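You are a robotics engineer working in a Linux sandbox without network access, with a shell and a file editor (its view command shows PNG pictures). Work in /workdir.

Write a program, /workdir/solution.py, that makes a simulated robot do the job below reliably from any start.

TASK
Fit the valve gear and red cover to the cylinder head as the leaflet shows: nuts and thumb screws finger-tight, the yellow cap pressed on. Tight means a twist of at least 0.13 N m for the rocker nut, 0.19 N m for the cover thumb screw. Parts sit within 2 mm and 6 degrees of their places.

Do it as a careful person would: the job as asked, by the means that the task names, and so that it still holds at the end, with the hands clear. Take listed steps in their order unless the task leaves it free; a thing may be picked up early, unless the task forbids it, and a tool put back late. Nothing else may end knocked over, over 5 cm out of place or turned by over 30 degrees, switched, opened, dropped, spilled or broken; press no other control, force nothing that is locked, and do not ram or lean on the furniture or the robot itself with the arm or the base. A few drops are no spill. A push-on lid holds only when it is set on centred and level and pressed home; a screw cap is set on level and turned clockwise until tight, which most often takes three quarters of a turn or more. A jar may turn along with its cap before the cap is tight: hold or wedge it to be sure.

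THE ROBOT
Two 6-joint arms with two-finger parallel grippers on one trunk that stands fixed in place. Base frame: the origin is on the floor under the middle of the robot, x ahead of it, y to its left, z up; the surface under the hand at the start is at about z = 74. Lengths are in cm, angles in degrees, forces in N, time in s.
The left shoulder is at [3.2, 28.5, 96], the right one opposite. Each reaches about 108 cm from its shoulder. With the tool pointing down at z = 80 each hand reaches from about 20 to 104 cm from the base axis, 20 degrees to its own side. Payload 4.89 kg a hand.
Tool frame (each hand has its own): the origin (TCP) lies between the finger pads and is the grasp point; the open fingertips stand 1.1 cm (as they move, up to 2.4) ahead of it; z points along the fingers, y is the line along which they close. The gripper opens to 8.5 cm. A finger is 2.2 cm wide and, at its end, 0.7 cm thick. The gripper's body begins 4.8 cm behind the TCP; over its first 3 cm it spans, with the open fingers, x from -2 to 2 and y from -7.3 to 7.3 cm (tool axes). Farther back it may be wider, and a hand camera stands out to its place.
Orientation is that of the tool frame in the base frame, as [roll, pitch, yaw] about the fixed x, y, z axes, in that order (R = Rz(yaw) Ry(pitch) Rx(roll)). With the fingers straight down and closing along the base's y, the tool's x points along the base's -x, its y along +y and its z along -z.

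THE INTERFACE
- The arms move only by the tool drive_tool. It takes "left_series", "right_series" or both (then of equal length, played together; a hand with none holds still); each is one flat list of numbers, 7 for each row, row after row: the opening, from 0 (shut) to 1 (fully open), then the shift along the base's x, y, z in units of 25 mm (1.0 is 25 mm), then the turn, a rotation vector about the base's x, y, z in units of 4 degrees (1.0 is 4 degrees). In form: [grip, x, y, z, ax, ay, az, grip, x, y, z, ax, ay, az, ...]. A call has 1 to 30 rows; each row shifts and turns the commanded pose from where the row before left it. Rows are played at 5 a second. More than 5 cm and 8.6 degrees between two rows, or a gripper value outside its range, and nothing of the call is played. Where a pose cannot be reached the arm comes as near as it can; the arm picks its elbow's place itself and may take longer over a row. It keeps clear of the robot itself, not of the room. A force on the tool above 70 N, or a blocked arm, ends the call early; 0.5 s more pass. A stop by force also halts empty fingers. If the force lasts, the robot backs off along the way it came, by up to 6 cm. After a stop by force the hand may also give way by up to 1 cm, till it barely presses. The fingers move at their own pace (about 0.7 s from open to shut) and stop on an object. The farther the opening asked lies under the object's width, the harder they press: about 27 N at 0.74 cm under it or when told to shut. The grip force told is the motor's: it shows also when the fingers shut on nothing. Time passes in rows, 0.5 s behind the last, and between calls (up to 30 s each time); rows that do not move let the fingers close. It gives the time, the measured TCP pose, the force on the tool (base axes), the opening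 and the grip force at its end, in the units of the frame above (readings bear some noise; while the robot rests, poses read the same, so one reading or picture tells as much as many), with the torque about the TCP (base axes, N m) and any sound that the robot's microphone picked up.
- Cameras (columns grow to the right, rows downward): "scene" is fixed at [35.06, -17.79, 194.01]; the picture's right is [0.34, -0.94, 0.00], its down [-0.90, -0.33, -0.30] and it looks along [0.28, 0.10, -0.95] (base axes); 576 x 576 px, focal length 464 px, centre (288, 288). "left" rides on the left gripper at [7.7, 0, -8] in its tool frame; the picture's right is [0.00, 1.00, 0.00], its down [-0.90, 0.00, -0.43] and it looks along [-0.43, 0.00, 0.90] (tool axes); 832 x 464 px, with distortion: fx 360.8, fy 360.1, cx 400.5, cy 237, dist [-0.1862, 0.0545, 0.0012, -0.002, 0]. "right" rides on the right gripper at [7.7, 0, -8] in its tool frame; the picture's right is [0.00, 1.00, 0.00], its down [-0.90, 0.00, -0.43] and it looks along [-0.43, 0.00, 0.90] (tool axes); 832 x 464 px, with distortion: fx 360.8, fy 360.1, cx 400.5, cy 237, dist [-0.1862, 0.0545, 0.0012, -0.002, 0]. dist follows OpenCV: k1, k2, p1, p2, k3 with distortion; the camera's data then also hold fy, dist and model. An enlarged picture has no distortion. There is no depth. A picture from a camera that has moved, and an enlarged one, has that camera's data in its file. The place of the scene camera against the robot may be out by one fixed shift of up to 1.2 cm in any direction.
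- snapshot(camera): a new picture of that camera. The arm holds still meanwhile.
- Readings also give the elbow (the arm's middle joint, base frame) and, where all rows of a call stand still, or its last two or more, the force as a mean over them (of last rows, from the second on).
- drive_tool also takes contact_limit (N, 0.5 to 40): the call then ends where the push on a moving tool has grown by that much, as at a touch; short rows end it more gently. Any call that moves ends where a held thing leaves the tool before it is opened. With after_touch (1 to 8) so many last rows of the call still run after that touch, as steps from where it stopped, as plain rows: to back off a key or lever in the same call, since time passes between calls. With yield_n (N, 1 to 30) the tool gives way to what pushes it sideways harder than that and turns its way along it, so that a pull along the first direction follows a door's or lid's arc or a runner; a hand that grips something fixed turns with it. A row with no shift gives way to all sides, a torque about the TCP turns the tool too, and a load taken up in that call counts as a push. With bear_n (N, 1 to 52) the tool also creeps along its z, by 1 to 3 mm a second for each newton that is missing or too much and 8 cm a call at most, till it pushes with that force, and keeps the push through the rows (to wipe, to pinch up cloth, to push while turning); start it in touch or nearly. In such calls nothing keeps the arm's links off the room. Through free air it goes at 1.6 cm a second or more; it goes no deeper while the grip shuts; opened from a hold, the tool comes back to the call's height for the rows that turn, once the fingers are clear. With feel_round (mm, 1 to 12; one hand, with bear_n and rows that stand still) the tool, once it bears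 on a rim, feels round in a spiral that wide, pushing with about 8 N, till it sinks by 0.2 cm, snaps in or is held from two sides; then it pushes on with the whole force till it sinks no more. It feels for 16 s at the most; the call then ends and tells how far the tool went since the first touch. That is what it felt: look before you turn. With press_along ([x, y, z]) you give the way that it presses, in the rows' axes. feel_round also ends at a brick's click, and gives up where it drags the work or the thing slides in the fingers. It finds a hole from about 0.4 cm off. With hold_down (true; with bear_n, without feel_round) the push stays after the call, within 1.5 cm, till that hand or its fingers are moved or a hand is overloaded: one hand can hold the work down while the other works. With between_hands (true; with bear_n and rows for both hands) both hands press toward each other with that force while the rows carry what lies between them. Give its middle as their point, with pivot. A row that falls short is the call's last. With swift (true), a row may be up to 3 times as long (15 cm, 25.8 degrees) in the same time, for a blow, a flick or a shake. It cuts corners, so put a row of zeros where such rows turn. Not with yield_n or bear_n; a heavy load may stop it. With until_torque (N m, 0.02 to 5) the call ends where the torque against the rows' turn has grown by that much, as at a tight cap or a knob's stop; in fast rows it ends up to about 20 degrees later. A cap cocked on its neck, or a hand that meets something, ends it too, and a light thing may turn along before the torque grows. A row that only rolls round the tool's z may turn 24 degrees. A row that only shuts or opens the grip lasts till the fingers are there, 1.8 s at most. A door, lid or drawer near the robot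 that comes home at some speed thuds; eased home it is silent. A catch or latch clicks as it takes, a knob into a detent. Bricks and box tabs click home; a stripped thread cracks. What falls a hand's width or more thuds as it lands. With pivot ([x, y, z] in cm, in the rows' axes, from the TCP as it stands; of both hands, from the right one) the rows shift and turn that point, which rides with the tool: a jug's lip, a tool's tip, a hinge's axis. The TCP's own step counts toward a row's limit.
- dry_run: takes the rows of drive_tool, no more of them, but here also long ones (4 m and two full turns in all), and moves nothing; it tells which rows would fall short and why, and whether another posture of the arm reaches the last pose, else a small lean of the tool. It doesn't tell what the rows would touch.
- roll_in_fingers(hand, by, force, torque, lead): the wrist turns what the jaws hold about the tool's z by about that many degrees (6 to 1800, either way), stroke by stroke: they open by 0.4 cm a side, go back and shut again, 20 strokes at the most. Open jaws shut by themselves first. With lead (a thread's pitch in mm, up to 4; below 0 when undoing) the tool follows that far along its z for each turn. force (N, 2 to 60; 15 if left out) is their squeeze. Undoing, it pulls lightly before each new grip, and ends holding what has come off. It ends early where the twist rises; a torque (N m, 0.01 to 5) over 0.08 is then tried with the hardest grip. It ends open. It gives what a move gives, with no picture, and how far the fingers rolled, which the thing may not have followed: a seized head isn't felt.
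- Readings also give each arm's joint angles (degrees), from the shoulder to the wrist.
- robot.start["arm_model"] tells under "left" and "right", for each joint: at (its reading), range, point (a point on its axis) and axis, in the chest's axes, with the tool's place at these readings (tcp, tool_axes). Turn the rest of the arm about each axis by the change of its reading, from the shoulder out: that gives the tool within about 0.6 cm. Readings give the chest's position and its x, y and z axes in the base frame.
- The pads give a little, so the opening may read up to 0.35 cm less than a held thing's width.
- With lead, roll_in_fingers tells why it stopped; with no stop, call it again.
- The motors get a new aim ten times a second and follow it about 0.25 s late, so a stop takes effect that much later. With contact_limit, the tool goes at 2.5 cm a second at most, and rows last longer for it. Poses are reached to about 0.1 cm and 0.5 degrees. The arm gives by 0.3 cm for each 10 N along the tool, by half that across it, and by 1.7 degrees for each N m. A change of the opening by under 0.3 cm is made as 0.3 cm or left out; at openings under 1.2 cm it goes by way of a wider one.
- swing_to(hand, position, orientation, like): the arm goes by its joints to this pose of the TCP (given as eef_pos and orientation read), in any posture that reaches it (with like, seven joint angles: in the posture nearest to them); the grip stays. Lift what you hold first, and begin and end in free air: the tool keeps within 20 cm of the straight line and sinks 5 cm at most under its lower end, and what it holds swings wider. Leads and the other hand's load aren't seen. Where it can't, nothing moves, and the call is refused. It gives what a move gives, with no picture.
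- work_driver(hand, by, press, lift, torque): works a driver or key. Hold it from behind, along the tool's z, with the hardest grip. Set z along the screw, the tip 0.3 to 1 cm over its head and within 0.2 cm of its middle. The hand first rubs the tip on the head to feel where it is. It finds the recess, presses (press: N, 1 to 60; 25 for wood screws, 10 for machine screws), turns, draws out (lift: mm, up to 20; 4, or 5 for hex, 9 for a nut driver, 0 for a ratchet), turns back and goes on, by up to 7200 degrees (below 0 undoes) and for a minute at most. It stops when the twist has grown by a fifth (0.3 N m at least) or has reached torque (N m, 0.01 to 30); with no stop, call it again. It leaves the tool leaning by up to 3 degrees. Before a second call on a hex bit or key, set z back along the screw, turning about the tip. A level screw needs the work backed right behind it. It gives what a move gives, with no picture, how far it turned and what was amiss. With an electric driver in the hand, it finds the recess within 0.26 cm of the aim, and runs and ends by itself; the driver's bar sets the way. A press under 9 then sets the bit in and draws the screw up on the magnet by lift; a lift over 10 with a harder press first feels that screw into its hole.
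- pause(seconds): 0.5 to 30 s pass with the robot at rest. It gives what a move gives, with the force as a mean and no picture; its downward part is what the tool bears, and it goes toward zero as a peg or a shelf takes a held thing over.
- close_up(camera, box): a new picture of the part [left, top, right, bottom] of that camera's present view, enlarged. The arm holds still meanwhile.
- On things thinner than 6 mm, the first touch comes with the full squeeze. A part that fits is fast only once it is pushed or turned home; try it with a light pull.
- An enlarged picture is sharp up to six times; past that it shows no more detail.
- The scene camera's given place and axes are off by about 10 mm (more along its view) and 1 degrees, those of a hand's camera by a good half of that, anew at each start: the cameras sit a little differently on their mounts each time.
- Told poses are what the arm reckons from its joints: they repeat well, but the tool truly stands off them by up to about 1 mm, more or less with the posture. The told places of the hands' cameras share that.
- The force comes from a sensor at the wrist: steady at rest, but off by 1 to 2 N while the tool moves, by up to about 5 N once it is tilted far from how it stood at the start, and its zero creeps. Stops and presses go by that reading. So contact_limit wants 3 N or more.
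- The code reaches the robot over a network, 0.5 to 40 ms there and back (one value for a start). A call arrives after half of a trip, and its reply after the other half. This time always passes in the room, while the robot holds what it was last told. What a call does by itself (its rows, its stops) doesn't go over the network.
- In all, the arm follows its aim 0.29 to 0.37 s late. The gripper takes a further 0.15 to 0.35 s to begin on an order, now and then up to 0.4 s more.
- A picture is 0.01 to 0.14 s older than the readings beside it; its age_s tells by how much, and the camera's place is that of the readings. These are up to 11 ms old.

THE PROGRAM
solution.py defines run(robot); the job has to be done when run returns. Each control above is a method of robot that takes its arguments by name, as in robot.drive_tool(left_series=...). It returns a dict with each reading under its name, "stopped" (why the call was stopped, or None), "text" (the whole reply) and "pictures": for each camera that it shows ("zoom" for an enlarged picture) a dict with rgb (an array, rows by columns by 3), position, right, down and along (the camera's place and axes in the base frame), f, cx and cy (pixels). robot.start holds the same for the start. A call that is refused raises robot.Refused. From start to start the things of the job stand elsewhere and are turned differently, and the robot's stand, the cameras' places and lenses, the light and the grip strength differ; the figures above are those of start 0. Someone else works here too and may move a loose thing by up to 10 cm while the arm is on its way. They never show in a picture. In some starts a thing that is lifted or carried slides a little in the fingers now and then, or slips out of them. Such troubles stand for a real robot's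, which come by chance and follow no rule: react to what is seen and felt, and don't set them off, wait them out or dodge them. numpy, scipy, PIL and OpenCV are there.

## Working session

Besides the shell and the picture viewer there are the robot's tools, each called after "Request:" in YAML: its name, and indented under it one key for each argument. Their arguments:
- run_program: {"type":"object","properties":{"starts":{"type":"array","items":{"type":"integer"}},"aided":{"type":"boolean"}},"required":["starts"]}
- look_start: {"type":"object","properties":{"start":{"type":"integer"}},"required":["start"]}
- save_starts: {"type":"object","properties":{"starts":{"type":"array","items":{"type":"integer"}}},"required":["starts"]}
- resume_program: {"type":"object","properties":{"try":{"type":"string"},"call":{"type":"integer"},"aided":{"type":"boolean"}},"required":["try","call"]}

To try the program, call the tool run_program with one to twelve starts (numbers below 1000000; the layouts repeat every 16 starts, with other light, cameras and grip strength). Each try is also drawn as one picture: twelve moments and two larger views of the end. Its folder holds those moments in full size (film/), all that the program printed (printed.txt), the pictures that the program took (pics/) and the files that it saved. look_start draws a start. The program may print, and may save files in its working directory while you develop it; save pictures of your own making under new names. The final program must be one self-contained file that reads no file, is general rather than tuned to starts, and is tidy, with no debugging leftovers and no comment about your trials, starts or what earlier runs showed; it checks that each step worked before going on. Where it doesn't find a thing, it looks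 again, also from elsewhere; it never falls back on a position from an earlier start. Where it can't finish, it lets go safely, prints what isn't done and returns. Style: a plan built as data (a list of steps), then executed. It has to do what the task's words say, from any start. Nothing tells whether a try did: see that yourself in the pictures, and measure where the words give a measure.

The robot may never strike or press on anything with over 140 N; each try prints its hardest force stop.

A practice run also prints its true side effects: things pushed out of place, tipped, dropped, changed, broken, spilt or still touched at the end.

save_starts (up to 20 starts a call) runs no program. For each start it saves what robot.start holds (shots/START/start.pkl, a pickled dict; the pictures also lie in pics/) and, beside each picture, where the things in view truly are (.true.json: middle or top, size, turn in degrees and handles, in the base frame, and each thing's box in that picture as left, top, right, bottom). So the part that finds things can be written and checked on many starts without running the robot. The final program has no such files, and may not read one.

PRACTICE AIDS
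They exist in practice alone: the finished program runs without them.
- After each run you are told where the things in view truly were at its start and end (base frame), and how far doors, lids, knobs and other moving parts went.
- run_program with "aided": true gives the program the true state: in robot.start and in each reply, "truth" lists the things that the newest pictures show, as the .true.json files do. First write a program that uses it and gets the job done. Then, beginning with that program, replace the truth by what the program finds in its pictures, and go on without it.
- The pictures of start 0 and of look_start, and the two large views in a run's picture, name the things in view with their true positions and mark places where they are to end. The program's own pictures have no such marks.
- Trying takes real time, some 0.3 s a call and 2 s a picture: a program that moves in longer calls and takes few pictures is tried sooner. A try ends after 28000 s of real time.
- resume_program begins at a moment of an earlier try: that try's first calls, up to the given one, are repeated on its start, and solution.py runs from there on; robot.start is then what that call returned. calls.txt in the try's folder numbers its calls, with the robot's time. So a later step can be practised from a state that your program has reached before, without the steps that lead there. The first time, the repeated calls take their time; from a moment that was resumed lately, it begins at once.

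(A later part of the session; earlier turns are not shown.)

```bash
cd /workdir; grep -l roll_in dev/e*.py; cat dev/e4.py; grep -n "def down" -A8 dev/base0.py; grep -v "^ *$" runs/006_start2/printed.txt | cut -c1-330 | tail -32
```

```text
dev/e6.py
def run(robot):
    L=Arm(robot,'left'); R=Arm(robot,'right')
    rng=np.random.default_rng(0)
    H=np.array([67,2,81.])
    for A,B,park in((L,R,[45,-50,108]),(R,L,[45,50,108])):
        B.move(park,0)
        for i in range(10):
            A.aim(H+rng.uniform(-.5,.5,3),26,0); A.say(); A.zoom_at(H,15,'small')
        sg=1 if A is L else -1
        for yaw,pitch,roll,dist in [(-90,0,0,26),(-170,0,0,26),(-45,0,0,26),(45,0,0,26),(90,0,0,26),(0,-20,0,26),(0,10,0,26),(0,0,25,26),(0,0,-25,26),(0,0,0,40),(0,0,0,33)]:
            A.aim(H,dist,yaw*sg,pitch,roll); A.say()
            A.zoom_at(H,15,'big')
        A.aim([95,0,82],30,0) if 0 else None
        A.move([52,0,92],0)
        for w in (8.5,6,4,2,0):
            A.jaw(w); A.say(); h=max(60,30+w*17); A.zoom([410-h*1.2,230,410+h*1.2,min(464,230+h*1.4)],'fing')
        A.jaw(8.5); A.move([52,0,105],0)
    save()
64:def down(A,dz,lim=5,step=.2,tag='down'):
65-    n=int(np.ceil(abs(dz)/step)); rep=None
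66-    for i in range(0,n,28):
67-        rep=A.rows([[A.grip,0,0,-dz/n/2.5,0,0,0]]*min(28,n-i),contact_limit=lim)
68-        if rep['stopped']: break
69-    A.say(tag); extra(rep); return rep
70-def extra(rep):
71-    for l in rep['text'].split('\n'):
72-        if not l.startswith(('left','right','chest','time_s')): print('    >',l)
 t=37.8 p=[71.36 -0.82 98.27] a=[-170.2   -0.1    0.2] F=[-0.1  0.2 -0.2] M=[-0.03 -0.01  0.01] w=8.51 ff=0.0 stop=None
 t=46.8 p=[66.98 -5.75 98.33] a=[89.8 -0.1  0. ] F=[ 0.2  0.6 -0.3] M=[-0.08  0.03  0.  ] w=8.51 ff=0.1 stop=None
 t=51.0 p=[57.06 -1.53 95.81] a=[  0.  -19.9  -0.2] F=[ 0.4  0.4 -0.2] M=[-0.04  0.01 -0.05] w=8.51 ff=0.1 stop=None
 t=53.8 p=[62.71 -8.92 96.61] a=[ 0.1  0.1 25.1] F=[-1.7  2.3 -1. ] M=[-0.24 -0.2  -0.1 ] w=8.51 ff=0.1 stop=None
 t=57.2 p=[62.72  5.88 96.65] a=[  0.2  -0.3 -25.2] F=[ 1.3 -1.5  0.9] M=[ 0.25  0.15 -0.07] w=8.51 ff=0.1 stop=None
 t=59.8 p=[ 57.52  -1.52 109.11] a=[-0.1  0.  -0.1] F=[-0.3 -0.1 -0.1] M=[ 0.   -0.03  0.  ] w=8.51 ff=0.1 stop=None
 t=63.4 p=[51.15 24.34 89.06] a=[ -0.4 -14.9   0. ] F=[-0.1  0.2  0.2] M=[-0.02 -0.03 -0.02] w=8.51 ff=0.1 stop=None
 t=65.1 p=[60.54 24.28 90.76] a=[ 0.3 20.   0.3] F=[-0.9 -0.2 -0.1] M=[ 0.01 -0.09  0.  ] w=8.51 ff=0.1 stop=None
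 t=68.4 p=[58.46 31.7  89.05] a=[-90.2 -14.9   0.2] F=[ 1.1 -1.1  0.2] M=[ 0.16  0.13 -0.04] w=8.51 ff=0.0 stop=None
 t=71.5 p=[45.63 15.55 88.54] a=[  0.1 -15.1  -0.2] F=[0.8 0.6 0. ] M=[-0.08  0.1  -0.05] w=8.51 ff=0.1 stop=None
 t=73.2 p=[55.05 15.66 90.3 ] a=[ 0. 20.  0.] F=[-1.2 -0.4  0.3] M=[ 0.06 -0.16  0.01] w=8.51 ff=0.0 stop=None
 t=76.6 p=[53.01 22.89 88.56] a=[-89.8 -15.1  -0. ] F=[ 0.5 -1.6  0.5] M=[ 0.24  0.06 -0.03] w=8.51 ff=0.0 stop=None
 t=79.7 p=[40.99 14.65 88.85] a=[ -0.1 -14.9  -0. ] F=[1.2 0.7 0. ] M=[-0.09  0.16 -0.06] w=8.51 ff=0.0 stop=None
 t=81.6 p=[50.34 14.6  90.4 ] a=[ 0.  20.1  0.1] F=[-0.7  0.2  0.3] M=[-0.02 -0.09  0.03] w=8.51 ff=0.1 stop=None
 t=84.9 p=[48.34 21.89 88.87] a=[-90.  -15.2  -0.1] F=[ 0.7 -0.8  0.2] M=[ 0.11  0.08 -0.03] w=8.51 ff=0.0 stop=None
 t=88.0 p=[60.74 21.05 89.05] a=[ -0.2 -14.7  -0.3] F=[ 0.3  0.3 -0.6] M=[-0.07 -0.01 -0.05] w=8.51 ff=0.0 stop=None
 t=89.7 p=[70.01 20.95 90.77] a=[ 0.  19.7  0.5] F=[-0.4  0.2  0.3] M=[-0.03 -0.06  0.03] w=8.51 ff=0.0 stop=None
 t=93.0 p=[68.13 28.39 89.12] a=[-90.  -14.9   0. ] F=[ 1.2 -1.   0. ] M=[ 0.14  0.15 -0.05] w=8.51 ff=0.0 stop=None
 t=96.2 p=[70.64 29.04 93.08] a=[  0.2 -14.9  -0.3] F=[ 0.   0.3 -0.1] M=[-0.05 -0.01 -0.05] w=8.51 ff=0.0 stop=None
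 t=97.9 p=[80.03 28.94 94.7 ] a=[ 0.1 19.7  0.3] F=[-1.   0.4  0.1] M=[-0.05 -0.11  0.04] w=8.51 ff=0.0 stop=None
 t=101.3 p=[77.98 36.4  93.17] a=[-90.1 -14.9  -0.1] F=[ 0.7 -1.1  0.6] M=[ 0.18  0.09 -0.03] w=8.51 ff=0.0 stop=None
 t=107.3 p=[ 65.05 -40.97 102.86] a=[80.2  0.   0. ] F=[ 0.4  0.3 -0.4] M=[-0.03  0.03  0.  ] w=8.51 ff=0.1 stop=None
 t=108.7 p=[ 66.26 -33.52 103.78] a=[79.9 19.9 -0.2] F=[ 0.2 -1.   0. ] M=[ 0.12  0.01 -0.01] w=8.51 ff=0.0 stop=None
 t=112.0 p=[ 54.85 -33.   100.62] a=[-10. -15.   0.] F=[ 0.9  1.  -0.5] M=[-0.13  0.07 -0.05] w=8.51 ff=0.1 stop=None
 t=115.1 p=[ 57.06 -26.84  95.9 ] a=[80.1  0.2  0.1] F=[0.3 0.3 0.1] M=[-0.04  0.01  0.01] w=8.51 ff=0.0 stop=None
 t=116.4 p=[ 58.25 -19.51  96.69] a=[79.8 20.  -0.1] F=[ 0.7 -0.9 -0.5] M=[ 0.1   0.07 -0.03] w=8.51 ff=0.1 stop=None
 t=119.7 p=[ 46.89 -19.01  93.74] a=[-10.2 -15.3  -0. ] F=[0.4 0.8 0.3] M=[-0.08  0.05 -0.03] w=8.51 ff=0.1 stop=None
 t=120.6 p=[ 46.91 -19.03  93.73] a=[-10.1 -15.3  -0.1] F=[0.7 0.7 0.1] M=[-0.08  0.06 -0.03] w=8.51 ff=0.1 stop=None
 t=122.3 p=[ 46.91 -19.03  93.73] a=[-10.1 -15.3  -0.1] F=[0.7 0.9 0.1] M=[-0.11  0.07 -0.04] w=3.99 ff=0.1 stop=None
 t=123.7 p=[ 46.91 -19.03  93.73] a=[-10.1 -15.3  -0.1] F=[0.7 0.6 0. ] M=[-0.08  0.07 -0.03] w=2.01 ff=0.1 stop=None
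 t=125.2 p=[ 46.91 -19.03  93.73] a=[-10.1 -15.3  -0.1] F=[ 0.7  0.6 -0.1] M=[-0.07  0.07 -0.03] w=0.0 ff=24.3 stop=None
88.58601641654968
```

```bash
cd /workdir; cat dev/e6.py; grep -v "^ *$" runs/010_start2/printed.txt | cut -c1-420 | tail -42
```

```text
def run(robot):
    L=Arm(robot,'left'); R=Arm(robot,'right')
    R.move([55,-22,108],90); R.move([67,-22,95],(90,-45,0)); R.say()
    H=np.array([66.97,1.99,79.76])
    def inhand(tag,size=5,dz=1.5): L.zoom_at(L.p+L.R@[0,0,dz],size,tag)
    def side(tag,P,size=8): R.zoom_at(P,size,tag)
    hole=H+[-2.8,-7.2,0]; stud=H+[-.4,-7.2,5.85]
    # rod
    L.move([78,29,92],0); L.jaw(3); L.move([78,29,82.3]); L.jaw(0); L.say('rod grip')
    L.move([78,29,94]); L.say('lifted'); inhand('rod',9,3.5)
    L.move([hole[0],hole[1],94]); L.move([hole[0],hole[1],88.0]); L.say(); inhand('rod',9,4.5); side('rod',hole+[0,0,3])
    down(L,5.6); side('rod',hole+[0,0,3]); L.jaw(2); L.say('open'); L.move(L.p+[0,0,5]); side('rod',hole+[0,0,3],5)
    # rocker
    L.move([L.p[0],L.p[1],92]); L.move([58.12,23.8,92],53); L.jaw(3.6); L.move([58.12,23.8,76.6]); L.say(); L.jaw(0); L.say('rocker grip'); inhand('rocker')
    L.move([58.12,23.8,92]); L.move([stud[0],stud[1],92],0); inhand('rocker',8); side('rocker',L.p-[0,0,2],7)
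    L.move([stud[0],stud[1],88.8]); down(L,4.5); inhand('rocker',8); side('rocker',hole+[2,0,3],7); L.jaw(3.4); L.move(L.p+[0,0,6]); L.zoom_at(stud-[0,0,2],9,'rocker')
    # collar
    L.move([L.p[0],L.p[1],92]); L.move([52.97,15.59,92],0); L.jaw(3.2); L.move([52.97,15.59,76.55]); L.jaw(0); L.say('collar grip')
    L.move([52.97,15.59,92]); L.move([stud[0],stud[1],92],0); inhand('collar',3)
    L.move([stud[0],stud[1],88.8]); down(L,3.5); L.jaw(3.0); L.move(L.p+[0,0,6]); L.zoom_at(stud-[0,0,2],6,'collar')
    # nut
    L.move([L.p[0],L.p[1],92]); L.move([48.23,14.57,92],-4); L.jaw(3.2); L.move([48.23,14.57,76.6]); L.jaw(0); L.say('nut grip')
    L.move([48.23,14.57,92]); L.move([stud[0],stud[1],92],0); inhand('nut',3)
    L.move([stud[0],stud[1],88.8]); down(L,2.5,step=.1); side('nut',stud,5)
    for i in range(3):
        rep=L.take(robot.roll_in_fingers(hand='left',by=1800,force=15,torque=0.17,lead=1.25)); L.say('roll'); extra(rep); side('nut',stud,5)
        if 'twist' in rep['text']: break
    save()
 t=5.8 p=[ 66.98 -21.99  94.99] a=[ 90.2 -45.    0. ] F=[-0.3  1.4  0.1] M=[-0.13 -0.05 -0.06] w=8.51 ff=0.0 stop=None
rod grip t=13.5 p=[78.03 28.96 82.29] a=[ 0.  0. -0.] F=[0.  0.  0.3] M=[0.01 0.   0.  ] w=0.79 ff=32.0 stop=None
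lifted t=15.1 p=[78.05 28.97 94.05] a=[ 0.  0. -0.] F=[-0.1  0.3 -0.5] M=[-0.05 -0.02 -0.02] w=0.79 ff=32.1 stop=None
 t=19.7 p=[64.22 -5.25 87.98] a=[ 0.  0. -0.] F=[-0.3  0.3 -0.3] M=[-0.04 -0.01  0.02] w=0.79 ff=31.3 stop=None
down t=25.8 p=[64.24 -5.26 83.08] a=[ 0.  0. -0.] F=[ 0.2 -0.1  0.5] M=[-0.01  0.    0.  ] w=0.79 ff=32.2 stop=stopped in row 27 (left hand): the force on the tool changed by as much as was asked; the commanded pose now lies on the row's line, as far along as the tool got
    > stopped in row 27 (left hand): the force on the tool changed by as much as was asked; the commanded pose now lies on the row's line, as far along as the tool got
open t=27.1 p=[64.24 -5.26 83.08] a=[ 0.  0. -0.] F=[ 0.4 -0.2  0.5] M=[0.02 0.06 0.01] w=1.95 ff=0.0 stop=None
 t=35.7 p=[58.16 23.8  76.71] a=[53.1  0.1  0.1] F=[-0.2  0.1  0.2] M=[-0.01 -0.02  0.  ] w=3.63 ff=0.0 stop=None
rocker grip t=37.1 p=[58.16 23.79 76.72] a=[53.1  0.1  0.1] F=[-0.4  0.5  0.2] M=[-0.07 -0.04  0.  ] w=2.41 ff=31.8 stop=None
down t=48.0 p=[66.55 -5.2  84.98] a=[0.3 0.1 0.2] F=[-0.3  0.3  1. ] M=[-0.06 -0.03  0.01] w=2.41 ff=31.7 stop=stopped in row 22 (left hand): the force on the tool changed by as much as was asked; the commanded pose now lies on the row's line, as far along as the tool got
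    > stopped in row 22 (left hand): the force on the tool changed by as much as was asked; the commanded pose now lies on the row's line, as far along as the tool got
collar grip t=59.7 p=[52.97 15.61 76.57] a=[ 0.2 -0.1  0. ] F=[-0.8  0.6  0.4] M=[-0.09 -0.12  0.01] w=1.95 ff=31.3 stop=None
down t=69.2 p=[66.55 -5.16 86.36] a=[ 0.2 -0.1  0. ] F=[-0.1 -0.1  0.5] M=[ 0.02 -0.03  0.  ] w=1.95 ff=32.2 stop=stopped in row 17 (left hand): the force on the tool changed by as much as was asked; the commanded pose now lies on the row's line, as far along as the tool got
    > stopped in row 17 (left hand): the force on the tool changed by as much as was asked; the commanded pose now lies on the row's line, as far along as the tool got
nut grip t=80.0 p=[48.25 14.55 76.63] a=[-4.   0.  -0.1] F=[ 0.1 -0.1  0.5] M=[ 0.02  0.03 -0.01] w=1.68 ff=31.1 stop=None
down t=88.3 p=[66.53 -5.24 88.14] a=[ 0.  -0.1 -0. ] F=[-0.1  0.   0.8] M=[-0.02 -0.01 -0.01] w=1.68 ff=31.7 stop=stopped in row 11 (left hand): the force on the tool changed by as much as was asked; the commanded pose now lies on the row's line, as far along as the tool got
    > stopped in row 11 (left hand): the force on the tool changed by as much as was asked; the commanded pose now lies on the row's line, as far along as the tool got
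roll t=151.8 p=[66.59 -5.24 87.87] a=[-179.7   -0.9    0.3] F=[-0.1  0.2  0.3] M=[-0.03  0.   -0.02] w=2.61 ff=0.0 stop=None
    > fingers rolled: 1080.0
    > strokes: 7
roll t=213.5 p=[66.56 -5.27 87.54] a=[-179.7   -1.1   -0.7] F=[-0.1  0.   0. ] M=[ 0.   -0.02 -0.01] w=2.61 ff=0.1 stop=None
    > fingers rolled: 900.0
    > strokes: 6
roll t=246.8 p=[66.59 -5.26 87.56] a=[-14.8   1.   -0.1] F=[-0.5 -0.2 -0.2] M=[ 0.02 -0.07 -0.02] w=2.64 ff=0.1 stop=the twist at the wrist rose to the torque asked for
    > fingers rolled: 181.0
    > strokes: 4
    > stopped: the twist at the wrist rose to the torque asked for
```

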